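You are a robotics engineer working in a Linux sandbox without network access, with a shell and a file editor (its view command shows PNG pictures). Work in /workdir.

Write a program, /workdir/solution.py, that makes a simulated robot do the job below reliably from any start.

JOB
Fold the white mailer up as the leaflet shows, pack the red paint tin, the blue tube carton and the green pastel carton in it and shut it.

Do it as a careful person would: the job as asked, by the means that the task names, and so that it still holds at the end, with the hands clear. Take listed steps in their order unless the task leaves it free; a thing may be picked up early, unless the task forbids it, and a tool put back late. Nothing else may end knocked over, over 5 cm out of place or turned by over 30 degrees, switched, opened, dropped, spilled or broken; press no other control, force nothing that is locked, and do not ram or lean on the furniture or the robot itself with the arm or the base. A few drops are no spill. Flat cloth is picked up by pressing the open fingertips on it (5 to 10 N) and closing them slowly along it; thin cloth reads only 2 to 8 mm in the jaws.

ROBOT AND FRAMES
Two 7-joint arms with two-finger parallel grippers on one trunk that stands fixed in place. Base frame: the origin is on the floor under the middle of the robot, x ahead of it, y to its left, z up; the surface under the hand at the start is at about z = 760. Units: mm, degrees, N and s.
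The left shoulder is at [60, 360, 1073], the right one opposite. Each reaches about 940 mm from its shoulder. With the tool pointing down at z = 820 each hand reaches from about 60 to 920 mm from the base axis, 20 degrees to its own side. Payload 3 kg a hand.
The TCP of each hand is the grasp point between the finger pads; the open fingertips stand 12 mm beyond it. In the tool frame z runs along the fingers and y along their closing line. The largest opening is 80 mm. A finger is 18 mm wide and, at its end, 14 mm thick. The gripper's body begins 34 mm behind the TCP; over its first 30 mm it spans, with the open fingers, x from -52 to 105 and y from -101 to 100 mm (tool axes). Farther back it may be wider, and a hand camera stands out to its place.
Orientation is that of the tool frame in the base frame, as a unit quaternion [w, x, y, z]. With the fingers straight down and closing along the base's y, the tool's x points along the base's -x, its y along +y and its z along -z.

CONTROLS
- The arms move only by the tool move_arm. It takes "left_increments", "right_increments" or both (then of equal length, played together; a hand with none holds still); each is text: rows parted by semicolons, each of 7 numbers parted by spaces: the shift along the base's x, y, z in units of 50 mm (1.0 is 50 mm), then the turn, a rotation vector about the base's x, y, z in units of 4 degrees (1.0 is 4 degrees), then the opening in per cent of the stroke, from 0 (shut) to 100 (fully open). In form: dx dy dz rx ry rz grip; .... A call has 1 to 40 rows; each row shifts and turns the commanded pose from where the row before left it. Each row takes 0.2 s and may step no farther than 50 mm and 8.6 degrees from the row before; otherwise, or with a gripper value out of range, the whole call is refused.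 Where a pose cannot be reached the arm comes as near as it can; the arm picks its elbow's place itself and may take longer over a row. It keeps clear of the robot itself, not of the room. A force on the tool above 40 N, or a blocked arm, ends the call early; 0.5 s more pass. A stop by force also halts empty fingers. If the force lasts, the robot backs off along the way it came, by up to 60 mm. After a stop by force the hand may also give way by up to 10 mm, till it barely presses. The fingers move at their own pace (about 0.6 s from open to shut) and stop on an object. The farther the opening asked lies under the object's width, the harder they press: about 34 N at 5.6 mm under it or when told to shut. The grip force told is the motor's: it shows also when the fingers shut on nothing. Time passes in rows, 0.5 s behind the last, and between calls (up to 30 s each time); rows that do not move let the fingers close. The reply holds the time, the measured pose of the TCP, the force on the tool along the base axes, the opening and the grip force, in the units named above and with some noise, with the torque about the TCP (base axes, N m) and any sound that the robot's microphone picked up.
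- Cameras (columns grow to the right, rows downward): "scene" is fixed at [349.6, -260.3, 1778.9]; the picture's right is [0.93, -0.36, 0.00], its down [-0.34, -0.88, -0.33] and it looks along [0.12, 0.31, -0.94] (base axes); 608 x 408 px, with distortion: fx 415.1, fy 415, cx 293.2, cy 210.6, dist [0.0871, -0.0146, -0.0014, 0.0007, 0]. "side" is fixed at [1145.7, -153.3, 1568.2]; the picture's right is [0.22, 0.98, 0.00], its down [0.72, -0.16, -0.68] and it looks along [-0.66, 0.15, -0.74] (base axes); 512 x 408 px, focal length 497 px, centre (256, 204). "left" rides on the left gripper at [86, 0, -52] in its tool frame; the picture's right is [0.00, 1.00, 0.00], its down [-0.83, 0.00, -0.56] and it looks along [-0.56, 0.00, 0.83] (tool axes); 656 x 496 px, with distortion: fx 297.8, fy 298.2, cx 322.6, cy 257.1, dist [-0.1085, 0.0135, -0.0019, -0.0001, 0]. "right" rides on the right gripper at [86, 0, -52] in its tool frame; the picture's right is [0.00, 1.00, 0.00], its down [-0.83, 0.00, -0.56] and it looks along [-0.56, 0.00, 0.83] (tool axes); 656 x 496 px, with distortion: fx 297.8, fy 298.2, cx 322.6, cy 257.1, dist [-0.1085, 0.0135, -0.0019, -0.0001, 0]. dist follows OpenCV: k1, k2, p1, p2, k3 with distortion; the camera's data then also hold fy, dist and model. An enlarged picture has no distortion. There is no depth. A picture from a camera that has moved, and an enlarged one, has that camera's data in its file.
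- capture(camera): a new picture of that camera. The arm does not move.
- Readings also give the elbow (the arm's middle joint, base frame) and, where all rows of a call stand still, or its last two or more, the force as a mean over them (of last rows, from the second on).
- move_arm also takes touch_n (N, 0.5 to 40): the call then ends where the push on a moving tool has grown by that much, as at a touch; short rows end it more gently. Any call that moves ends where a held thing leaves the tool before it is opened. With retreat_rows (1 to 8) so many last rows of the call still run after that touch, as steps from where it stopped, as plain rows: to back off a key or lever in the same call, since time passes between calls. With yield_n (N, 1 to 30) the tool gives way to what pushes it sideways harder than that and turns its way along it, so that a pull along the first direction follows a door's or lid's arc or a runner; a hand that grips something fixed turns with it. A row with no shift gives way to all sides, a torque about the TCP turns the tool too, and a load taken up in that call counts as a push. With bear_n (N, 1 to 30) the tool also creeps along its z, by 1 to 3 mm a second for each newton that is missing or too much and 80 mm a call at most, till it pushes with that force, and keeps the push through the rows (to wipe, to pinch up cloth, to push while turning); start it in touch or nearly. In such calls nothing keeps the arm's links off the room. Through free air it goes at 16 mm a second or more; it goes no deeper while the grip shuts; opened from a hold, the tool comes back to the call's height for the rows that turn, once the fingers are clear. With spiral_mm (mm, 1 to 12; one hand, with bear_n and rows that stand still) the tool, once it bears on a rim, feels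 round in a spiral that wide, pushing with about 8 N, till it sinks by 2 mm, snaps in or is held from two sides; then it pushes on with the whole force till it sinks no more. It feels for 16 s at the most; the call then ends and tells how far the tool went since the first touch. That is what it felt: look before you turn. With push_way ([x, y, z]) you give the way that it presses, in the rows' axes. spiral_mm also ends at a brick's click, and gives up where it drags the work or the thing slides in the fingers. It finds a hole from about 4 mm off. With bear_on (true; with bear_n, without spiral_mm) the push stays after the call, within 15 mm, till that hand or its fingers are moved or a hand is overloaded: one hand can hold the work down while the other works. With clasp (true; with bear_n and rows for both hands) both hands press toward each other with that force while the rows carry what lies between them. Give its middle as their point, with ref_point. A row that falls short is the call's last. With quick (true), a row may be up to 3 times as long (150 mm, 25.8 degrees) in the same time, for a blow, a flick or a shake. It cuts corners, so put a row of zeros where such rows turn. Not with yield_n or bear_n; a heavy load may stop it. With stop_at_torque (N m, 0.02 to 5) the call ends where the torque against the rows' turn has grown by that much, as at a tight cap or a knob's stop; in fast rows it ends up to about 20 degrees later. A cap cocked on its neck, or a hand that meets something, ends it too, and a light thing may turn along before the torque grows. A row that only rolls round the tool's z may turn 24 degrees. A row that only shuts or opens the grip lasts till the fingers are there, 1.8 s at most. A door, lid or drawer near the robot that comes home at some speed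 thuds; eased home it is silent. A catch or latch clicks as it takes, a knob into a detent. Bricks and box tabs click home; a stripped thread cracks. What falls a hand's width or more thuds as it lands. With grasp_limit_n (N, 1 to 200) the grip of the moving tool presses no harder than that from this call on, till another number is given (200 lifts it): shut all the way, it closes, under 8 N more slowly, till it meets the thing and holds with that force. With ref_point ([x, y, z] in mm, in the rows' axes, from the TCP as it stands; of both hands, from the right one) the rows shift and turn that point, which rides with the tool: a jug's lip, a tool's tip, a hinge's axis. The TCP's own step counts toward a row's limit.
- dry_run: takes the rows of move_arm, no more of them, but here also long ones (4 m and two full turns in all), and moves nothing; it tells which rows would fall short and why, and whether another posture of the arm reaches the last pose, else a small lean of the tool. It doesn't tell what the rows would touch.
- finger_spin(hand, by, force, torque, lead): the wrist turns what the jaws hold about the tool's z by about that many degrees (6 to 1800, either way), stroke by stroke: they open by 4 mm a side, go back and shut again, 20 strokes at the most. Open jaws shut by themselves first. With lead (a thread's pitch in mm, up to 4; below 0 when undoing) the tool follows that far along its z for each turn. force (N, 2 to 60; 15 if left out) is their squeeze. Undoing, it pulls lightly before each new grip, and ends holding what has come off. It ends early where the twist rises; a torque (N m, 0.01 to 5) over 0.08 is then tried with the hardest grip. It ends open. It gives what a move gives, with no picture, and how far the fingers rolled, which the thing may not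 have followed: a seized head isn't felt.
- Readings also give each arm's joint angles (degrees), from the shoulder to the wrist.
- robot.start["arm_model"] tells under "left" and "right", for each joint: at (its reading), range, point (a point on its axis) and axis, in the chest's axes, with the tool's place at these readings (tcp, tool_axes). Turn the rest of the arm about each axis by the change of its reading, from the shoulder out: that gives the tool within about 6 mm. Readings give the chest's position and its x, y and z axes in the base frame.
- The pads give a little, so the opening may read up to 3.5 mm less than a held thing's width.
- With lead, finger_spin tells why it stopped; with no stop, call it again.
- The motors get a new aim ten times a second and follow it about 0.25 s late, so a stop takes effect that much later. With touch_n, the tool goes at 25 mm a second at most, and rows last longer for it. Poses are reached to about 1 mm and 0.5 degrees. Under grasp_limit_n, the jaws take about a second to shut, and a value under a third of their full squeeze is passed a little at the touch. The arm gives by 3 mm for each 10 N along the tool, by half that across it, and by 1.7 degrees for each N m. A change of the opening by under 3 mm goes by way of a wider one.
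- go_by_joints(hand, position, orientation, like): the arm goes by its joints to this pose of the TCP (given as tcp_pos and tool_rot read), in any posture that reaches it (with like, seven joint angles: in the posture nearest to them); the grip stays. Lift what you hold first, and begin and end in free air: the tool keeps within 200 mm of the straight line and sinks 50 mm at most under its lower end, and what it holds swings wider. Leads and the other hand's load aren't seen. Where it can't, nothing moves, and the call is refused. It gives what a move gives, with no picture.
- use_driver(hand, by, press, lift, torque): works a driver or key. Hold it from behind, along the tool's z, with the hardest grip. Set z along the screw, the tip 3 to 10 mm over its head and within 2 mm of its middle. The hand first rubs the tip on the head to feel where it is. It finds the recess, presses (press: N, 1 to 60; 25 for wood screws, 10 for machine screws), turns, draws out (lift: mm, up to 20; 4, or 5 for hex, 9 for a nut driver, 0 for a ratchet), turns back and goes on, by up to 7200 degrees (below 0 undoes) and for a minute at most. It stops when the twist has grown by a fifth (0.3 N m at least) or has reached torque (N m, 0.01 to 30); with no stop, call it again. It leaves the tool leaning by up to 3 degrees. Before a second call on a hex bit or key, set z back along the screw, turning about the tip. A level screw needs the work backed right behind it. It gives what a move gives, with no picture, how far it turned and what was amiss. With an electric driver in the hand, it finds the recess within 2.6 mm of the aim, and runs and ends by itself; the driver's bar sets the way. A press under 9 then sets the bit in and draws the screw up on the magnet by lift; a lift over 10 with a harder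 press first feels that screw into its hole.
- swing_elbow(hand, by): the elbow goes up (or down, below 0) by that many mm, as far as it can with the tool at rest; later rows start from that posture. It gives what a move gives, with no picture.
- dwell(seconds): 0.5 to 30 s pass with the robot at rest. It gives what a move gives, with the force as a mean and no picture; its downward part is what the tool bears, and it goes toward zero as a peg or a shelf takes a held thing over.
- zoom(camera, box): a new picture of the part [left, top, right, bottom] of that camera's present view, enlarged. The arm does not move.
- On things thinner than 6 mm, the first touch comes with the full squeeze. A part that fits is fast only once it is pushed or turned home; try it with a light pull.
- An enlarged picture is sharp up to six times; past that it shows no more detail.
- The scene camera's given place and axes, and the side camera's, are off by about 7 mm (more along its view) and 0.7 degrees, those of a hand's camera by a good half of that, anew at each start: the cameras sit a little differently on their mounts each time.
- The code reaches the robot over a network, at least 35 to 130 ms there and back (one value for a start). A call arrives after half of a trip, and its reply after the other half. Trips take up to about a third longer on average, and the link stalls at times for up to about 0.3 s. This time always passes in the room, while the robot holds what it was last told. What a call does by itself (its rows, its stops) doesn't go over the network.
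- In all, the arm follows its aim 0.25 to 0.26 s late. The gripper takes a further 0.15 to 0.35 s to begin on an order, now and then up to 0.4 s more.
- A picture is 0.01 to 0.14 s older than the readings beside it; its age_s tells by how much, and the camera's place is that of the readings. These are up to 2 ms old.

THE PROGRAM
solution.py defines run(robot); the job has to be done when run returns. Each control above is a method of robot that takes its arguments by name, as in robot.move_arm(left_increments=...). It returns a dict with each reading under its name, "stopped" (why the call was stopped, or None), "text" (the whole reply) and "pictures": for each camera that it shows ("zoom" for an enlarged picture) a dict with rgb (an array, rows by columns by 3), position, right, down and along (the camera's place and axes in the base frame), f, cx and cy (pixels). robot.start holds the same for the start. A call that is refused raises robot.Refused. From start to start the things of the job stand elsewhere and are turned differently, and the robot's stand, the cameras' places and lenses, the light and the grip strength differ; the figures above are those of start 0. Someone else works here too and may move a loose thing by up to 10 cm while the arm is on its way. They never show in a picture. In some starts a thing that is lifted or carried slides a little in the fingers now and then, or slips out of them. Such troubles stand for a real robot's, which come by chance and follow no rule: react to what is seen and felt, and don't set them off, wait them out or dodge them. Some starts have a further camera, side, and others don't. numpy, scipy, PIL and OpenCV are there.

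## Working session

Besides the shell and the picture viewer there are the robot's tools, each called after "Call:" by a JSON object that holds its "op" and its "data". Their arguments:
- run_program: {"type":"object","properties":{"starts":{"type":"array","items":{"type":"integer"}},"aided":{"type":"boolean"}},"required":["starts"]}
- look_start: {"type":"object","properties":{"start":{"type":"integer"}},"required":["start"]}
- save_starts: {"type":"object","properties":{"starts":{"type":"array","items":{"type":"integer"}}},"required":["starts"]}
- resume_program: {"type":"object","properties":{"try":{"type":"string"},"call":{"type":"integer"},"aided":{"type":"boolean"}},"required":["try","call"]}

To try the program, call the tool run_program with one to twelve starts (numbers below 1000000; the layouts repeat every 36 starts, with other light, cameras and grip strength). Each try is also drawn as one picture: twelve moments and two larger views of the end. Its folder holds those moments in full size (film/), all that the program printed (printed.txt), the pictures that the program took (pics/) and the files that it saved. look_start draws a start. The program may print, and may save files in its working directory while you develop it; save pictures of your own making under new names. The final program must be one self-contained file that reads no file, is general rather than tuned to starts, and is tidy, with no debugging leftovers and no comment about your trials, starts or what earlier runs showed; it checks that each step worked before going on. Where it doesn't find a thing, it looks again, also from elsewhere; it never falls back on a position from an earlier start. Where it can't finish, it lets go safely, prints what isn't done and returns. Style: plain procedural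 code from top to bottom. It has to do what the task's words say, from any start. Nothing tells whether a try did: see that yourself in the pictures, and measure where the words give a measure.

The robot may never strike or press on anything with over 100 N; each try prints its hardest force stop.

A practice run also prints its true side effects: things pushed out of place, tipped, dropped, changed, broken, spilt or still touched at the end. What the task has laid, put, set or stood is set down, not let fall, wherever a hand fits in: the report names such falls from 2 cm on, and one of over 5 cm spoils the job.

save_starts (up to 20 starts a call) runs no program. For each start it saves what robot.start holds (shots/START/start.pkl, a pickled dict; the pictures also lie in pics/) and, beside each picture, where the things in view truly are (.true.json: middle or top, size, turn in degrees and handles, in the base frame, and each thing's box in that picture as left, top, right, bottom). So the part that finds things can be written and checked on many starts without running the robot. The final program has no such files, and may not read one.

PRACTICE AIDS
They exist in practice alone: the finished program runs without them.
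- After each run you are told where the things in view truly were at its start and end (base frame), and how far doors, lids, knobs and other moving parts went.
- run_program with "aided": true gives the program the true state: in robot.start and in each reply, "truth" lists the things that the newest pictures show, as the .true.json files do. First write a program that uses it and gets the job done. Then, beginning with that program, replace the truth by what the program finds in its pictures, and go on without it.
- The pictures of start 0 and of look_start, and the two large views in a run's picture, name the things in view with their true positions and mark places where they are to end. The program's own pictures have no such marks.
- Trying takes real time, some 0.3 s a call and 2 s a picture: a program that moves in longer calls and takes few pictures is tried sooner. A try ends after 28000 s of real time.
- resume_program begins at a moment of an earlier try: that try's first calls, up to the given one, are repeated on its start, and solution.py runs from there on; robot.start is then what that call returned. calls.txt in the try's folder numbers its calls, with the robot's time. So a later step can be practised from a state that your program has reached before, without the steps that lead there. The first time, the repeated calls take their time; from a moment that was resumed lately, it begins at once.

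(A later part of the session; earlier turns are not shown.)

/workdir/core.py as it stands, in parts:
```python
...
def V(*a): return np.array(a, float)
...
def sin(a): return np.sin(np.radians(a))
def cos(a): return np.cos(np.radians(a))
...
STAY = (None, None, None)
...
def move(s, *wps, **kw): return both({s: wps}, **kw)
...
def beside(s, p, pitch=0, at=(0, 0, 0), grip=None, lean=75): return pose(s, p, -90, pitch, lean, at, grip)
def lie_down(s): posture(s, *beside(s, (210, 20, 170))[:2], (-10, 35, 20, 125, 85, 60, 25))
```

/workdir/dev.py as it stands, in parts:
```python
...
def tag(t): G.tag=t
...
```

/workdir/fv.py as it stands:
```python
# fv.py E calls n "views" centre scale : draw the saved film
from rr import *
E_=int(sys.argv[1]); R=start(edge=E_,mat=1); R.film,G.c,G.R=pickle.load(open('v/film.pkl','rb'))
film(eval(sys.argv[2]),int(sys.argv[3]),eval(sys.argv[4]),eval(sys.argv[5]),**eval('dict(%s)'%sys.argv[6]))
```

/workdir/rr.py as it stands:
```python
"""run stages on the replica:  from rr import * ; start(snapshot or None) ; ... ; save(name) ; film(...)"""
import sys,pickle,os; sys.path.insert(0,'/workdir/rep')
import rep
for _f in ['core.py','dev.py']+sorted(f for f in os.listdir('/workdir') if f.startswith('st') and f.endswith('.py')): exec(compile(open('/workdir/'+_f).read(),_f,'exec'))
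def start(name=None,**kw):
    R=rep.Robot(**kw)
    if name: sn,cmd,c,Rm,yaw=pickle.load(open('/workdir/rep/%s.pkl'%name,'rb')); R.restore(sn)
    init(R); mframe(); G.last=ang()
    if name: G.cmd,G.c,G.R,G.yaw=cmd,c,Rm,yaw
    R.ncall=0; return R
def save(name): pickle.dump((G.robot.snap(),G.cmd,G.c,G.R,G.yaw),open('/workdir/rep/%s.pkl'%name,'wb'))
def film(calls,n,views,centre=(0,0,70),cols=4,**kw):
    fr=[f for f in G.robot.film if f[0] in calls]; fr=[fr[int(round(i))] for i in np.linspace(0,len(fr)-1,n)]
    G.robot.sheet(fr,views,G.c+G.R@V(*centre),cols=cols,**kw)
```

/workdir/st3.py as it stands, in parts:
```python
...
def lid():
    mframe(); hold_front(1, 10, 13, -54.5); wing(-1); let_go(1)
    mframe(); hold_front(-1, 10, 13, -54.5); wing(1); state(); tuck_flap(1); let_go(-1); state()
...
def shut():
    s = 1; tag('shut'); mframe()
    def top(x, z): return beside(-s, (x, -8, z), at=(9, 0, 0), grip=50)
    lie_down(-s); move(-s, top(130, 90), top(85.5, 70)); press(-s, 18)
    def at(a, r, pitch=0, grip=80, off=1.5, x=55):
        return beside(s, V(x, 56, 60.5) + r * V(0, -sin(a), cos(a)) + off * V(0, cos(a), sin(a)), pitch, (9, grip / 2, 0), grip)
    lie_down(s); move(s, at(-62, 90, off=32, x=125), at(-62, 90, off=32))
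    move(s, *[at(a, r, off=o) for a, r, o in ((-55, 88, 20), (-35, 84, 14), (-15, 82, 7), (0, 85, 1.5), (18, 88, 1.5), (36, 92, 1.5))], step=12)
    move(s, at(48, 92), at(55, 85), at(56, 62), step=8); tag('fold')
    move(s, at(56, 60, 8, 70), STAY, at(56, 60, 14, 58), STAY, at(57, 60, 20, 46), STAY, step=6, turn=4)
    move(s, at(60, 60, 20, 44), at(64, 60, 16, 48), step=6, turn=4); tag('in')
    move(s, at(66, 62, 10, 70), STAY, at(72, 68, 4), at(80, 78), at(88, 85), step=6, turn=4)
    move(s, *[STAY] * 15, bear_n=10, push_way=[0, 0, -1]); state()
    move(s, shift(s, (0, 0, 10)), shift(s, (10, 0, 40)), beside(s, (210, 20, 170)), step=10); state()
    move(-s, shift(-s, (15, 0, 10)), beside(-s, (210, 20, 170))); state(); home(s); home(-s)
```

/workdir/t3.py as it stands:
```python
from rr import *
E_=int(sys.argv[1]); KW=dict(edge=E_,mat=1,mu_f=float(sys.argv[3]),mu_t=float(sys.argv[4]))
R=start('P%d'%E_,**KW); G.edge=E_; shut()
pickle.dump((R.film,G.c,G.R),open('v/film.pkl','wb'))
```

```bash
cd /workdir; python3 - <<'E'
s=open('st3.py').read()
a=s.index("    def at(a, r, pitch=0, grip=80"); b=s.index("tag('fold')")
s=s[:a]+'''    def lid(a, r, off, x): return V(x, 56, 60.5) + r * V(0, -sin(a), cos(a)) + off * V(0, cos(a), sin(a))
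    def behind(a, r, off, pitch=0, x=60): return beside(s, lid(a, r, off, x), pitch, grip=0)
    def at(a, r, pitch=0, grip=80): return beside(s, lid(a, r, 1.5, 57), pitch, (9, grip / 2, 0), grip)
    lie_down(s); move(s, behind(-60, 88, 40, x=130), behind(-60, 88, 40))
    move(s, *[behind(*k) for k in ((-50, 86, 22), (-30, 84, 21), (0, 84, 17), (20, 84, 18), (38, 82, 18, -15), (55, 76, 10.5, -35, 55))], step=12)
    move(s, at(55, 72, -35, 20), at(55, 64, -35, 50), at(55, 60, -32), STAY, at(56, 60), step=8); '''+s[b:]
open('st3.py','w').write(s)
E
python3 t3.py 365 0 .6 .35 | cut -c1-200 | tail -n +5
```

```text
#5 t429  (0 0 0)0/0 |  | r(210.0 19.9 170.0) F(-0.0 -0.0 -0.0)
#6 t431  (0 0 0)0/0 |  | r(60.4 152.3 69.9) F(-0.0 -0.0 -0.0)
#7 t436  (0 -1 0)-1/0 | bw=91 lid=51 | r(55.3 0.1 113.0) F(0.9 1.3 1.1) r:finN>lid:2
#8 t438  (0 -2 0)-1/0 | lid=54 tf=70 | r(54.8 -32.8 104.2) F(0.3 -0.2 1.3)
#9 t440 fold (0 -1 0)-1/0 | bw=83 lid=67 tf=112 | r(54.9 -18.6 95.1) F(0.5 -3.8 2.2) l:padN>lwt:13
#10 t441  (0 -1 0)-1/0 | lid=70 tf=103 | r(54.8 -23.0 90.6) F(-0.0 -2.4 4.0)
#11 t444 in (0 -1 0)-1/0 | bw=91 fw=91 lid=86 tf=56 | r(54.8 -68.5 74.2) F(0.0 2.0 3.0)
#12 t448  (0 -2 0)-1/0 | tf=47 | r(54.9 -68.7 72.9) F(-0.5 0.7 10.0) r:padP>lid:12
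STATE bw=91 fw=92 lbe=90 lfe=90 liw=90 llw=92 low=90 lwt=90 lid=87 rbe=91 rfe=90 riw=90 rlw=92 row=90 rwt=90 tf=47
#13 t453  (0 -2 0)-1/0 | fw=86 lid=39 tf=58 | r(209.9 19.9 169.9) F(0.0 0.0 0.0)
STATE bw=91 fw=86 lbe=90 lfe=90 liw=90 llw=92 low=90 lwt=90 lid=39 rbe=91 rfe=90 riw=90 rlw=92 row=90 rwt=90 tf=58
#14 t455  (-1 -2 0)-1/0 |  | l(209.7 19.9 169.7) F(-0.0 0.0 0.0)
STATE bw=91 fw=85 lbe=91 lfe=91 liw=90 llw=92 low=90 lwt=90 lid=39 rbe=91 rfe=90 riw=90 rlw=92 row=90 rwt=90 tf=58
#15 t457  (-1 -2 0)-1/0 |  | r(250.8 -47.3 188.0) F(0.0 0.0 0.0)
#16 t460  (-1 -2 0)-1/0 |  | l(249.1 -53.2 188.0) F(-0.0 0.0 0.0)
```

```bash
cd /workdir; python3 - <<'E'
s=open('st3.py').read()
a=s.index("    def at(a, r, pitch=0, grip=80"); b=s.index("    move(s, *[STAY] * 15, bear_n=10")
s=s[:a]+'''    def at(a, r, pitch=0, grip=80): return beside(s, lid(a, r, 1.5, 57), pitch, (9, grip / 2, 0), grip)
    def fold(a, r, flap, depth):
        d = lid(a, r, 1.5, 0) - lid(a, 104.5, 0, 0) - depth * V(0, -sin(a + flap), cos(a + flap)) - 1.5 * V(0, cos(a + flap), sin(a + flap))
        return at(a, r, np.degrees(np.arctan2(d[2], d[1])), np.linalg.norm(d))
    lie_down(s); move(s, behind(-60, 88, 40, x=130), behind(-60, 88, 40))
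    move(s, *[behind(*k) for k in ((-50, 86, 22), (-30, 84, 21), (0, 84, 17), (20, 84, 18), (36, 84, 18, -15), (48, 82, 10.5, -40, 55))], step=12)
    move(s, at(48, 76, -40, 20), at(48, 70, -40, 50), STAY, fold(48, 66, 30, 45), STAY, fold(48, 66, 50, 49), step=8); tag('fold')
    for k in ((48, 66, 62, 48), (48, 66, 74, 44), (48, 66, 86, 40), (48, 66, 100, 37), (48, 66, 112, 35), (50, 66, 120, 35), (56, 66, 120, 35), (63, 66, 116, 35)): move(s, fold(*k), STAY, step=6, turn=4)
    tag('in')
    move(s, at(65, 66, 10, 70), STAY, at(72, 70, 4), at(80, 78), at(88, 85), step=6, turn=4)
'''+s[b:]
s=s.replace("V(x, 56, 60.5)","V(x, 58, 60.5)")
open('st3.py','w').write(s)
E
python3 t3.py 365 0 .6 .35 | cut -c1-160 | tail -n +7 | head -19; python3 t3.py 365 0 .4 .35 | cut -c1-160 | tail -n +7 | head -14
```

```text
#7 t436  (0 -1 0)-1/0 | bw=91 lid=43 | r(55.3 4.5 123.3) F(0.8 1.5 0.7) r:finN>lid:4
#8 t438  (0 -2 0)-1/0 | lid=41 tf=64 | r(54.7 -26.9 124.0) F(0.1 0.9 1.0)
#9 t439 fold (0 -2 0)-1/0 | tf=73 | r(54.7 -26.5 119.4) F(0.1 -0.2 1.3)
#10 t441  (0 -2 0)-1/0 | lid=43 tf=84 | r(54.7 -23.7 116.0) F(0.1 -1.1 1.8)
#11 t442  (0 -2 0)-1/0 | tf=97 | r(54.8 -20.3 113.8) F(0.2 -2.1 2.3)
#12 t443  (0 -2 0)-1/0 | bw=88 lid=48 tf=106 | r(54.8 -16.7 111.9) F(0.3 -2.7 2.7)
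#13 t444  (0 -2 0)-1/0 | bw=84 lid=54 tf=111 | r(54.9 -13.4 110.9) F(0.4 -2.7 2.7)
#14 t445  (0 -1 0)-1/0 | lid=58 tf=116 | r(54.8 -13.4 107.6) F(0.1 -3.6 2.9)
#15 t446  (0 -1 0)-1/0 | lid=64 | r(54.7 -17.9 99.9) F(-0.1 -3.3 2.4)
#16 t447  (0 -1 0)-1/0 | lid=69 tf=112 | r(54.7 -22.9 90.7) F(-0.3 -2.4 3.7)
#17 t450 in (0 -6 0)-2/0 | bw=91 fw=91 lid=85 tf=61 | r(54.8 -66.4 74.3) F(-0.0 2.6 3.8) l:padP>lwt:16 l:padN>lwt:18 r:padP>lid:58 r:padfN>tf:19
#18 t454  (0 -6 0)-2/0 | tf=54 | r(54.9 -66.5 73.2) F(-0.5 1.6 10.0)
STATE bw=91 fw=91 lbe=90 lfe=90 liw=90 llw=92 low=90 lwt=90 lid=86 rbe=91 rfe=90 riw=90 rlw=92 row=90 rwt=90 tf=54
#19 t459  (0 -6 0)-2/0 | fw=86 lid=39 tf=62 | r(209.9 19.9 169.9) F(0.0 0.0 0.0)
STATE bw=91 fw=86 lbe=90 lfe=90 liw=90 llw=92 low=90 lwt=90 lid=39 rbe=91 rfe=90 riw=90 rlw=92 row=90 rwt=90 tf=62
#20 t460  (-1 -6 0)-2/0 |  | l(209.7 19.9 169.7) F(-0.0 -0.0 0.0)
STATE bw=91 fw=85 lbe=91 lfe=90 liw=90 llw=92 low=90 lwt=90 lid=38 rbe=91 rfe=90 riw=90 rlw=92 row=90 rwt=90 tf=62
#21 t463  (-1 -6 0)-2/0 |  | r(250.8 -47.3 188.0) F(0.0 0.0 0.0)
#22 t465  (-1 -6 0)-2/0 |  | l(249.1 -53.2 188.0) F(-0.0 -0.0 0.0)
#7 t436  (0 -1 0)0/0 | bw=91 lid=44 | r(55.2 4.4 123.3) F(0.5 1.4 0.9) r:finN>lid:4
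#8 t438  (0 -2 0)-1/0 | lid=41 tf=63 | r(54.7 -26.9 124.1) F(0.1 0.8 1.0)
#9 t439 fold (0 -2 0)-1/0 | tf=74 | r(54.7 -26.5 119.4) F(0.1 -0.2 1.3)
#10 t441  (0 -2 0)-1/0 | lid=44 tf=84 | r(54.7 -23.7 116.0) F(0.1 -1.1 1.8)
#11 t442  (0 -2 0)-1/0 | tf=96 | r(54.8 -20.3 113.8) F(0.2 -2.1 2.3)
#12 t443  (0 -2 0)-1/0 | bw=88 lid=49 tf=105 | r(54.8 -16.7 111.9) F(0.3 -2.7 2.7)
#13 t444  (0 -2 0)-1/0 | bw=85 lid=52 tf=112 | r(54.8 -13.4 110.9) F(0.2 -2.5 2.8)
#14 t445  (0 -1 0)-1/0 | tf=121 | r(54.7 -13.2 107.6) F(-0.1 -2.5 2.8)
#15 t446  (0 -1 0)-1/0 | lid=58 | r(54.7 -17.7 100.0) F(-0.4 -2.4 3.2)
#16 t447  (0 -1 0)0/0 | bw=88 lid=63 tf=119 | r(54.7 -22.9 90.8) F(-0.3 -2.5 3.9)
#17 t450 in (-1 -9 0)-5/0 | bw=91 lid=85 tf=-20 | r(54.9 -66.3 74.6) F(0.3 3.0 5.4) r:padP>lid:13 l:padP>lwt:24 l:padN>lwt:15 r:finN>tf:2
#18 t454  (-1 -9 0)-5/0 | lid=90 tf=-29 | r(55.0 -66.7 68.0) F(-0.1 0.7 10.0) r:padP>lid:12
STATE bw=91 fw=83 lbe=90 lfe=90 liw=90 llw=91 low=90 lwt=90 lid=90 rbe=91 rfe=90 riw=90 rlw=92 row=90 rwt=90 tf=-29
#19 t459  (0 -8 0)-5/0 | lid=48 tf=16 | r(209.9 19.9 169.9) F(-0.0 0.0 0.0) l:padN>lwt:12
```

```bash
cd /workdir; python3 t3.py 365 0 .6 .35 >/dev/null; python3 fv.py 365 "[15,16,17]" 12 "[(90,0)]" "(0,0,80)" "scale=1.7,size=(350,260),hide=('wall top','outer wall','inner wall','ear','left:','body','wrist','cam','bar','block','paint','carton','fin')"
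```

```text
(no output)
```

View /workdir/v/o.png

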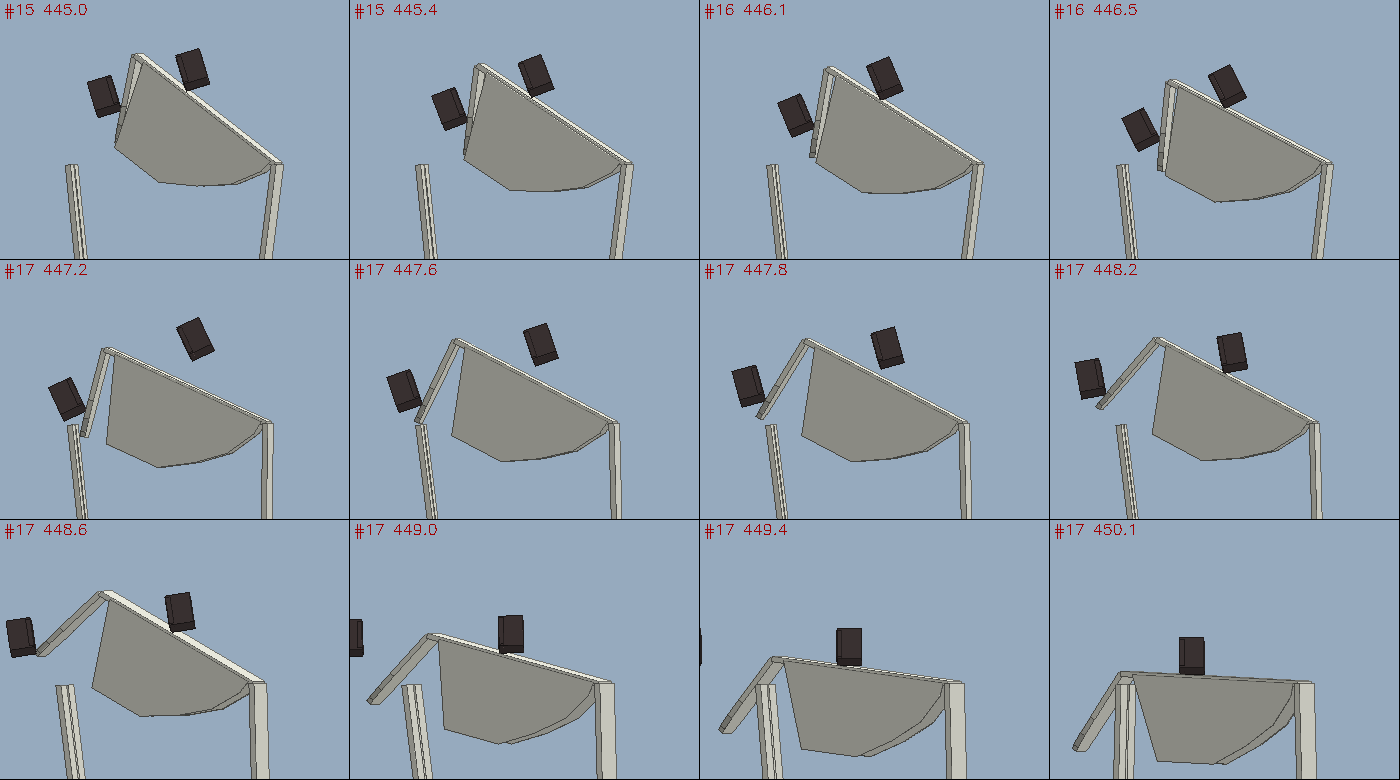

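```bash
cd /workdir; python3 - <<'E'
s=open('st3.py').read()
a=s.index("    def at(a, r, pitch=0, grip=80"); b=s.index("    move(s, *[STAY] * 15, bear_n=10")
s=s[:a]+'''    def at(a, r, pitch=0): return beside(s, lid(a, r, 1.5, 57), pitch, (9, 24, 0), 48)
    def fold(a, flap, depth):
        back = depth * -cos(flap) + np.sqrt(46.5 ** 2 - (depth * sin(flap)) ** 2)
        return at(a, 104.5 - back, a - 90 + np.degrees(np.arcsin(depth * sin(flap) / 46.5)))
    lie_down(s); move(s, behind(-60, 88, 40, x=130), behind(-60, 88, 40))
    move(s, *[behind(*k) for k in ((-50, 86, 22), (-30, 84, 21), (0, 84, 17), (20, 84, 18), (34, 84, 18, -20), (46, 72, 10.5, -44, 55))], step=12)
    move(s, (None, None, 48), STAY, at(46, 88, -40), fold(46, 45, 41), step=8); tag('fold')
    for k in ((46, 60, 42), (46, 74, 40), (46, 86, 37), (46, 100, 35), (46, 112, 34), (48, 122, 33), (56, 120, 32), (64, 114, 28), (72, 106, 21)): move(s, fold(*k), STAY, step=6, turn=4)
    tag('in')
    move(s, at(73, 60), at(77, 82), at(88, 86), step=6, turn=4)
'''+s[b:]
open('st3.py','w').write(s)
E
python3 t3.py 365 0 .6 .35 | cut -c1-160 | tail -n +7 | head -17; python3 t3.py 365 0 .4 .35 | cut -c1-160 | tail -n +12 | head -11
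```

```text
#7 t436  (0 -1 0)-1/0 | bw=91 lid=41 | r(55.3 13.8 118.4) F(0.9 1.0 1.7) r:finN>lid:4
#8 t439  (0 -2 0)-1/0 |  | r(54.7 -33.6 140.1) F(0.0 1.4 0.5) l:padN>lwt:17
#9 t441 fold (0 -2 0)-1/0 | tf=71 | r(54.7 -35.3 134.3) F(0.0 -0.2 1.4)
#10 t442  (0 -2 0)-1/0 | tf=87 | r(54.8 -30.6 127.6) F(0.3 -1.3 2.0)
#11 t443  (0 -2 0)-1/0 | tf=99 | r(54.9 -22.9 121.8) F(0.3 -2.2 3.1)
#12 t444  (0 -2 0)-1/0 | tf=111 | r(55.0 -14.2 115.8) F(0.7 -2.6 2.9)
#13 t445  (0 -2 0)-1/0 | tf=120 | r(55.0 -6.5 111.5) F(0.9 -2.4 4.1)
#14 t446  (0 -2 0)-1/0 | bw=88 lid=44 tf=124 | r(55.0 -1.4 107.8) F(-0.2 -2.2 12.6) r:padP>lid:14 l:padP>lwt:12 r:finN>rlw:4
#15 t447  (0 -2 0)-1/0 | lid=52 | r(54.9 -8.2 99.6) F(-0.4 -2.3 10.2) r:padP>lid:14 r:finN>rlw:2
#16 t449  (0 -2 0)-1/0 | bw=91 lid=56 | r(54.8 -15.4 92.7) F(-0.7 -2.7 9.3) r:finN>rlw:1
#17 t450  (0 -2 0)-1/0 | lid=65 | r(54.7 -19.8 86.3) F(-0.6 3.6 8.7) w49.4 r:padP>lid:21
#18 t452 in (0 -6 0)-2/0 | lid=86 tf=92 | r(54.8 -51.6 74.1) F(0.2 1.4 2.1) r:padP>lid:42 r:padfN>tf:15 l:padN>lwt:14
#19 t455  (0 -6 0)-2/0 | lid=91 tf=88 | r(54.8 -51.8 67.8) F(-0.5 -0.1 10.0) r:padP>lid:12
STATE bw=91 fw=83 lbe=91 lfe=90 liw=90 llw=92 low=90 lwt=90 lid=91 rbe=91 rfe=90 riw=90 rlw=91 row=90 rwt=90 tf=88
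#20 t461  (0 -6 0)-2/0 | lid=49 tf=71 | r(209.9 19.9 169.9) F(-0.0 0.0 0.0)
STATE bw=91 fw=83 lbe=91 lfe=90 liw=90 llw=92 low=90 lwt=90 lid=49 rbe=91 rfe=90 riw=90 rlw=91 row=90 rwt=90 tf=71
#21 t462  (0 -6 0)-2/0 |  | l(209.7 19.9 169.7) F(-0.0 -0.0 0.0)
#12 t444  (0 -1 0)-1/0 | tf=110 | r(54.9 -14.2 115.8) F(0.4 -2.5 3.0)
#13 t445  (0 -1 0)-1/0 | lid=38 tf=120 | r(54.9 -6.3 111.6) F(0.1 -1.3 4.8)
#14 t446  (0 -1 0)-1/0 | bw=89 lid=42 tf=124 | r(54.9 -1.4 107.9) F(-0.6 -2.5 13.6) w49.4 r:padP>lid:18 r:finN>rlw:6
#15 t447  (0 -1 0)-1/0 | lid=50 | r(54.9 -8.2 99.7) F(-0.6 -2.5 11.1) w49.1 r:padP>lid:16 r:finN>rlw:5
#16 t449  (0 -1 0)-1/0 | bw=91 lid=57 | r(54.8 -14.5 92.1) F(-0.1 2.7 5.7) r:padP>lid:14 r:finN>rlw:4
#17 t450  (0 -1 0)-1/0 | lid=65 tf=122 | r(54.7 -19.5 86.1) F(-0.6 5.5 7.3) w49.5 r:padP>lid:18
#18 t452 in (0 -6 0)-2/0 | lid=86 tf=92 | r(54.8 -51.6 74.1) F(0.1 1.0 2.2) r:padP>lid:32 r:padfN>tf:13 l:padP>lwt:14 l:padN>lwt:15
#19 t455  (0 -6 0)-2/0 | lid=91 tf=88 | r(54.8 -51.8 67.8) F(-0.6 -0.4 10.0) r:padP>lid:12
STATE bw=91 fw=83 lbe=90 lfe=90 liw=90 llw=92 low=90 lwt=90 lid=91 rbe=91 rfe=90 riw=90 rlw=90 row=90 rwt=90 tf=88
#20 t461  (0 -6 0)-2/0 | lid=49 tf=71 | r(209.9 19.9 169.9) F(-0.0 0.0 0.0)
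STATE bw=91 fw=83 lbe=91 lfe=90 liw=90 llw=92 low=90 lwt=90 lid=49 rbe=91 rfe=90 riw=90 rlw=90 row=90 rwt=90 tf=71
```

```bash
cd /workdir; ls
```

```text
a1.py
a2.py
a3.py
a4.py
a5.py
chk.py
core.py
dev.py
dv.py
dw.py
e1.py
e2.py
e3.py
e4.py
e5.py
e6.py
e7.py
e8.py
e9.py
fv.py
geo.py
hg.py
layouts.pkl
lg
lib.py
mk.sh
mont.py
old_st1.py.txt
pics
rect.py
rep
rr.py
runs
shots
solution.py
st0.py
st1.py
st2.py
st3.py
start0
t1.py
t2.py
t3.py
tbl.py
tbl_.py
tl.py
tl2.py
v
v1.py
vw.py
wr
```

```bash
cd /workdir; cat core.py dev.py st0.py st1.py
```

```text
import numpy as np, cv2
from scipy.spatial.transform import Rotation as Rot
from types import SimpleNamespace
G = SimpleNamespace()
HAND = {1: 'right', -1: 'left'}
H0 = np.array([[0., -1, 0], [-1, 0, 0], [0, 0, -1]])
def V(*a): return np.array(a, float)
def rx(a): return Rot.from_euler('x', a, degrees=True).as_matrix()
def ry(a): return Rot.from_euler('y', a, degrees=True).as_matrix()
def rz(a): return Rot.from_euler('z', a, degrees=True).as_matrix()
def sin(a): return np.sin(np.radians(a))
def cos(a): return np.cos(np.radians(a))
def q2R(q): return Rot.from_quat([q[1], q[2], q[3], q[0]]).as_matrix()
def meas(s): return V(*G.r[HAND[s] + '_tcp_pos']), q2R(G.r[HAND[s] + '_tool_rot'])
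def width(s): return G.r[HAND[s] + '_gripper_width']
def force(s): return V(*G.r[HAND[s] + '_wrist_force'])
def sync(s):
    p, R = meas(s); F = force(s)
    G.cmd[s] = (p - .15 * F - .15 * R[:, 2] * (R[:, 2] @ F), R, G.cmd[s][2])
def init(robot):
    G.robot = robot; G.r = robot.start; G.n = 0; G.clicks = 0
    G.cmd = {s: (*meas(s), min(80, max(0, width(s)))) for s in HAND}
def pose(s, p, spin=0, tx=0, ty=0, at=(0, 0, 0), grip=None):
    """at: offset from the middle of the fingertips (toward +x, +y, up for the unturned hand)"""
    M = np.diag([s, 1., 1]); T = rx(tx) @ ry(ty)
    tcp = V(*p) + T @ (V(0, 0, 12) - V(*at))
    return G.c + G.R @ M @ tcp, G.R @ M @ T @ rz(spin) @ H0 @ np.diag([1., s, 1]), grip
def where(s):
    p, R = meas(s)
    return G.R.T @ (p + 12 * R[:, 2] - G.c) * (s, 1, 1)
def way(s, d): return list(G.R @ V(s * d[0], d[1], d[2]))
def shift(s, d, grip=None): return G.cmd[s][0] + way(s, d), G.cmd[s][1], grip
STAY = (None, None, None)
def expand(cur, wps, step, turn):
    out = []
    for w in wps:
        t = [cur[i] if w[i] is None else w[i] for i in range(3)]
        rv = Rot.from_matrix(t[1] @ cur[1].T).as_rotvec()
        n = max(1, int(np.ceil(max(np.linalg.norm(t[0] - cur[0]) / step, np.degrees(np.linalg.norm(rv)) / turn) - 1e-6)))
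        out += [(cur[0] + (t[0] - cur[0]) * k / n, Rot.from_rotvec(rv * k / n).as_matrix() @ cur[1], t[2]) for k in range(1, n + 1)]
        cur = t
    return out
def rows(cur, ps):
    out = []
    for p in ps:
        rv = np.degrees(Rot.from_matrix(p[1] @ cur[1].T).as_rotvec())
        out.append(' '.join('%.5f' % x for x in [*(p[0] - cur[0]) / 50, *rv / 4, p[2] / .8])); cur = p
    return ';'.join(out)
def both(paths, step=40, turn=8, **kw):
    P = {s: expand(G.cmd[s], w, step, turn) for s, w in paths.items()}
    n = max(len(p) for p in P.values())
    for p in P.values(): p += [p[-1]] * (n - len(p))
    for i in range(0, n, 40):
        G.r = G.robot.move_arm(**{HAND[s] + '_increments': rows(G.cmd[s], P[s][i:i + 40]) for s in P}, **kw); G.n += 1
        G.clicks += G.r.get('heard', '').count('click')
        stop = G.r['stopped'] or 'out of reach' in G.r['text'] and 'out of reach'
        for s in P:
            G.cmd[s] = P[s][i:i + 40][-1]
            if stop or 'bear_n' in kw or np.linalg.norm(force(s)) < 2 < np.linalg.norm(meas(s)[0] - G.cmd[s][0]): sync(s)
        if stop: break
    trace(P, kw)
    return stop
def move(s, *wps, **kw): return both({s: wps}, **kw)
DOWN = np.diag([-1., 1, -1])
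POSTURE = V(-75, 44, 92, 133, -52, 62, 49)
def posture(s, p, R, like):
    G.r = G.robot.go_by_joints(hand=HAND[s], position=list(p), orientation=list(np.roll(Rot.from_matrix(R).as_quat(), 1)), like=list(like)); G.n += 1
    sync(s); trace([s])
def home(s, spin=45):
    """Take the hand to its own side, with the elbow outward."""
    p, R = V(540, -250 * s, 960), rz(s * spin) @ DOWN; like = POSTURE - V(0, 0, 0, 0, 0, 0, spin)
    if G.cmd[s][1][2, 2] < -.5: move(s, (p, R, None))
    if np.abs(G.r[HAND[s] + '_joint angles'] - like).max() > 15: posture(s, p, R, like)
def beside(s, p, pitch=0, at=(0, 0, 0), grip=None, lean=75): return pose(s, p, -90, pitch, lean, at, grip)
def lie_down(s): posture(s, *beside(s, (210, 20, 170))[:2], (-10, 35, 20, 125, 85, 60, 25))
# ---- dev helpers
def REP(): return type(G.robot).__module__=='rep'
np.set_printoptions(precision=1, suppress=True, linewidth=160)
def truth(r=None): return {t['name'].replace('white mailer ',''):t for t in (r or G.r).get('truth',[])}
def mframe():
    m=truth().get('white mailer')
    if not m: return log('no mailer in truth')
    G.c=V(m['centre'][0],m['centre'][1],760); G.R=rz(m['yaw']); G.yaw=m['yaw']
def log(*a):
    if REP(): print(*a)
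    else:
        with open('log.txt','a') as f: print(*a,file=f)
def fm(v,d=0): return '('+' '.join('%.*f'%(d,x) for x in v)+')'
def ang(): return {(''.join(w[0] for w in k.split()) if ' ' in k else k):t['now'] for k,t in sorted(truth().items()) if 'now' in t and 'water' not in k}
G.last={}; G.tag=''; G.quiet=False
G.dump=[]
def dump():
    import pickle
    if not REP(): pickle.dump(G.dump,open('dump.pkl','wb'))
def joints(s): return fm(G.r.get(HAND[s]+'_joint angles',()))
def trace(P=(),kw={}):
    G.dump.append(dict({k:v for k,v in G.r.items() if k!='pictures'},n=G.n,tag=G.tag,c=G.c,R=G.R,cmd=dict(G.cmd),hands=list(P),kw=kw))
    if G.quiet and not G.r['stopped'] and 'heard' not in G.r and 'reach' not in G.r['text']: return
    m=truth().get('white mailer'); A=ang()
    s=' '.join('%s=%.0f'%(k,a) for k,a in A.items() if abs(a-G.last.get(k,0))>1.9)
    G.last.update({k:a for k,a in A.items() if abs(a-G.last.get(k,0))>1.9})
    f=' '.join('%s%s F%s'%(HAND[h][0],fm(where(h),1),fm(G.R.T@V(*G.r[HAND[h]+'_wrist_force'])*(h,1,1),1))+(' w%.1f'%width(h) if abs(width(h)-G.cmd[h][2])>1 else '') for h in P)
    e=[l[-170:] for l in G.r['text'].split('\n') if any(w in l.lower() for w in ('sound','hear','short','reach','click'))]
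    if G.r['stopped']: e.append('STOP '+('touch' if 'touch_n' in kw else G.r['stopped'][10:200]))
    if REP():
        e+=['%s:%.0f'%kv for kv in G.robot.touch.items() if kv[1]>.3 and (not ('pad' in kv[0] and (kv[1]<12 or '>fw' in kv[0])) or ':' in kv[0].split('>')[1])]; G.robot.touch={}
    b='%s%.0f/%.0f'%(fm((G.R.T@(V(*m['centre'])-G.c))-V(0,0,1.5)),(m['yaw']-G.yaw+180)%360-180,m['tilt']) if m else ''
    log('#%d t%.0f %s %s | %s | %s'%(G.n,G.r['t'],G.tag,b.replace('-0','0'),s,f),*e); G.tag=''
def tag(t): G.tag=t
def cap(c):
    G.n+=1
    if not REP(): return G.robot.capture(camera=c)['pictures'][c]
def state(): dump(); log('STATE',' '.join('%s=%.0f'%kv for kv in ang().items()))
PAIRS = [((-180, 0), (180, 0)), ((-180, -25), (100, 175)), ((-110, -82), (100, 175)), ((-55, -85), (40, 245)), ((-30, -85), (-30, 245)),
         ((180, -25), (-100, 175)), ((110, -82), (-100, 175)), ((55, -85), (-40, 245))]
def wrap(a): return (a + 180) % 360 - 180
def slide(goal, turn):
    """Both hands press on the flat blank and carry its middle to goal, turning it."""
    mid = V(0, 55, 0); start = G.c + G.R @ mid
    half = rz(turn / 2) @ G.R
    pair = max(PAIRS, key=lambda p: abs((half @ V(*(V(*p[0]) - p[1]), 0))[1]) / np.linalg.norm(V(*p[0]) - p[1]))
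    pair = sorted((V(*p, 0) - mid for p in pair), key=lambda p: (half @ p)[1])
    spot = dict(zip((1, -1), pair))
    def at(s, k, z): return start + (goal - start) * k + rz(turn * k) @ G.R @ spot[s] + V(0, 0, 12 + z), DOWN, 0
    both({s: [at(s, 0, 110)] for s in HAND})
    both({s: [at(s, 0, 9)] for s in HAND})
    push = dict(bear_n=6, push_way=[0, 0, -1])
    both({s: [STAY] * 7 for s in HAND}, **push)
    n = 2 + int((np.linalg.norm(goal - start) + 3.3 * abs(turn)) / 4)
    for ks in np.array_split(np.arange(1, n + 1), 1 + n // 39):
        if both({s: [at(s, k / n, G.cmd[s][0][2] - 772) for k in ks] for s in HAND}, **push): break
    both({s: [(G.cmd[s][0] + V(0, 0, 110), None, None)] for s in HAND})
def drag(edge, ymid):
    for k in range(6):
        mframe(); turn = wrap(-90 - G.yaw); n = int(np.ceil(abs(turn) / 62))
        if abs(turn) < 4 and abs(G.c[0] - edge - 87) < 8: return True
        slide(V(edge + (142 if n <= 1 else 190), ymid, 760), turn / max(n, 1))
def press(s, f):
    """Bear down with this force until the hand next moves."""
    for n in (5, f, f, f):
        if not move(s, *[STAY] * 4, bear_n=n, push_way=[0, 0, -1], bear_on=True) and n == f and force(s)[2] > .7 * f: return True

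def meet_edge(s, d, f):
    move(s, shift(s, (0, 0, -16)), step=4, touch_n=2)
    for k in range(5):
        before = where(s)
        move(s, *[shift(s, (0, 0, .3 * (k == 0)))] * 5, bear_n=f, push_way=way(s, d))
        if -force(s) @ way(s, d) > .55 * f and (where(s) - before) @ d < 1.5: return True

def arc_up(s, d, length, a0, a1, give=0):
    a = np.linspace(a0, a1, 2 + int((a1 - a0) / 4))[1:]
    r = length - give * np.minimum(1, (a - a0) / 18)
    return [shift(s, V(*d) * u + V(0, 0, z)) for u, z in zip(length * cos(a0) - r * cos(a), r * sin(a) - length * sin(a0))]

def point(s, at):
    """where the commanded hand has the point at (as in pose, for spin 0)"""
    p, R, _ = G.cmd[s]
    return G.R.T @ (p + R @ np.diag([1., s, 1]) @ H0.T @ (V(*at) - (0, 0, 12)) - G.c) * (s, 1, 1)

def front_wall():
    tag('F')
    def at(y, z, lean, up=0): return pose(-1, (58, y, z), 180, tx=lean, at=(0, 9, up), grip=0)
    both({1: [pose(1, (110, 25, 130), 110, grip=80), pose(1, (88, 25, 60), 180), pose(1, (88, 25, 8), 180)],
          -1: [pose(-1, (130, -100, 140), 110, grip=0), at(-122, 70, 12), at(-122, 1, 12, 13)]})
    press(1, 22)
    d = V(0, 1, 0); push = dict(bear_n=7, push_way=way(-1, d))
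    move(-1, *[STAY] * 7, **push)
    move(-1, *arc_up(-1, d, 58.5, 0, 40), step=4, **push)
    move(-1, *[at(*k) for k in ((-83, 42, 15), (-69, 44, 18), (-53, 43, 18), (-39, 36, 18), (-27, 30, 18), (-21, 25, 18))], *[STAY] * 18, step=9)
    move(-1, at(-33, 38, 18), at(-55, 47, 18), at(-80, 40, 18), at(-95, 45, 18), at(-95, 90, 10), step=20)

def carry(s, centre, yaw):
    """Pinch the front wall and slide the mailer to this place."""
    tag('carry')
    def at(z, grip): return pose(s, (40, -59, z), 90, tx=6, grip=grip)
    move(s, at(100, 40), at(36, 40), at(36, 0), STAY)
    c, R = G.c, G.R; turn = wrap(yaw - G.yaw); n = 2 + int((np.linalg.norm(centre - c) + 4 * abs(turn)) / 18); path = []
    for k in np.linspace(0, 1, n + 1):
        G.c, G.R = c + (centre - c) * k, rz(turn * k) @ R
        path.append(at(37, 0))
    G.yaw = yaw
    move(s, *path, at(36, 0), at(36, 30), STAY, at(100, 30))

def hold_side(s):
    move(s, pose(s, (190, -8, 110), 90, ty=15, at=(9, 0, 0), grip=46), pose(s, (177, -8, 8), 90, ty=15, at=(9, 0, 0)))
    press(s, 20)

def back_wall():
    tag('B')
    def at(p, spin, lean, roll, side, up=0): return pose(1, p, spin, -lean, roll, at=rz(spin) @ (29.5 * side, -9, up), grip=30)
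    mframe()
    hold_side(-1)
    move(1, at((-42, 278, 90), 5, 0, 0, -1), at((-42, 278, 8), 5, 0, 0, -1))
    d = V(0, -1, 0); push = dict(bear_n=4, push_way=way(1, d))
    meet_edge(1, d, 4)
    p = point(1, rz(5) @ (-29.5, -9, 0))
    move(1, at(p + (0, -1, 23), 5, 0, 20, -1), at(p + (0, -1.5, 25), 0, 18, 20, -1), at(p + (0, -1.5, 27), -2, 18, 20, -1), turn=3, **push)
    x, y, z = point(1, rz(-2) @ (29.5, -9, 18))
    def rim(a, spin, lean, roll, up): return at((x, 54 + (y - 54) * cos(a), 1.5 + (y - 54) * sin(a)), spin, lean, roll, 1, up)
    move(1, rim(9, -2, 22, 14, 17), rim(13, -2, 25, 6, 16), rim(20, 0, 27, 0, 15), rim(28, 2, 28, 0, 15), rim(36, 2, 28, 0, 15), rim(45, 2, 25, 0, 15), rim(52, 2, 20, 0, 15), step=10, turn=4)
    arc = [pose(1, (x, 54 + r * cos(a), 1.5 + r * sin(a)), spin, b, min(18, a - 55), (14.5, -9, 0), 0) for a, r, b, spin in
           ((57, 204, -18, 0), (62, 202, -15, 0), (70, 201, -8, 0), (80, 200, 0, 0), (90, 200, 0, 5), (100, 198, -3, 10), (110, 195, -8, 15), (120, 190, -14, 20), (130, 182, -20, 20),
            (140, 165, -25, 20), (146, 130, -28, 20), (150, 85, -28, 20))]
    move(1, *arc, *[STAY] * 45, step=18)
    move(1, *arc[-2:1:-1], pose(1, (x, 160, 200), ty=15), pose(1, (120, 160, 240)), pose(1, (240, 120, 220)), step=30)
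    home(1)

def walls():
    home(1); home(-1)
    front_wall()
    move(1, shift(1, (0, 0, 90))); home(1); home(-1)
    mframe(); carry(-1, V(G.edge + 87, -30, 760), -100 - (G.edge - 315) * .25)
    back_wall()
    move(-1, shift(-1, (10, 0, 100)))
    home(-1); mframe(); carry(-1, V(min(590, G.edge + 225), 0, 760), -90); home(-1)

def spot(s, spin, at):
    """where the commanded hand has the point at (as in pose, for this spin)"""
    return point(s, rz(-spin) @ V(*at))
```

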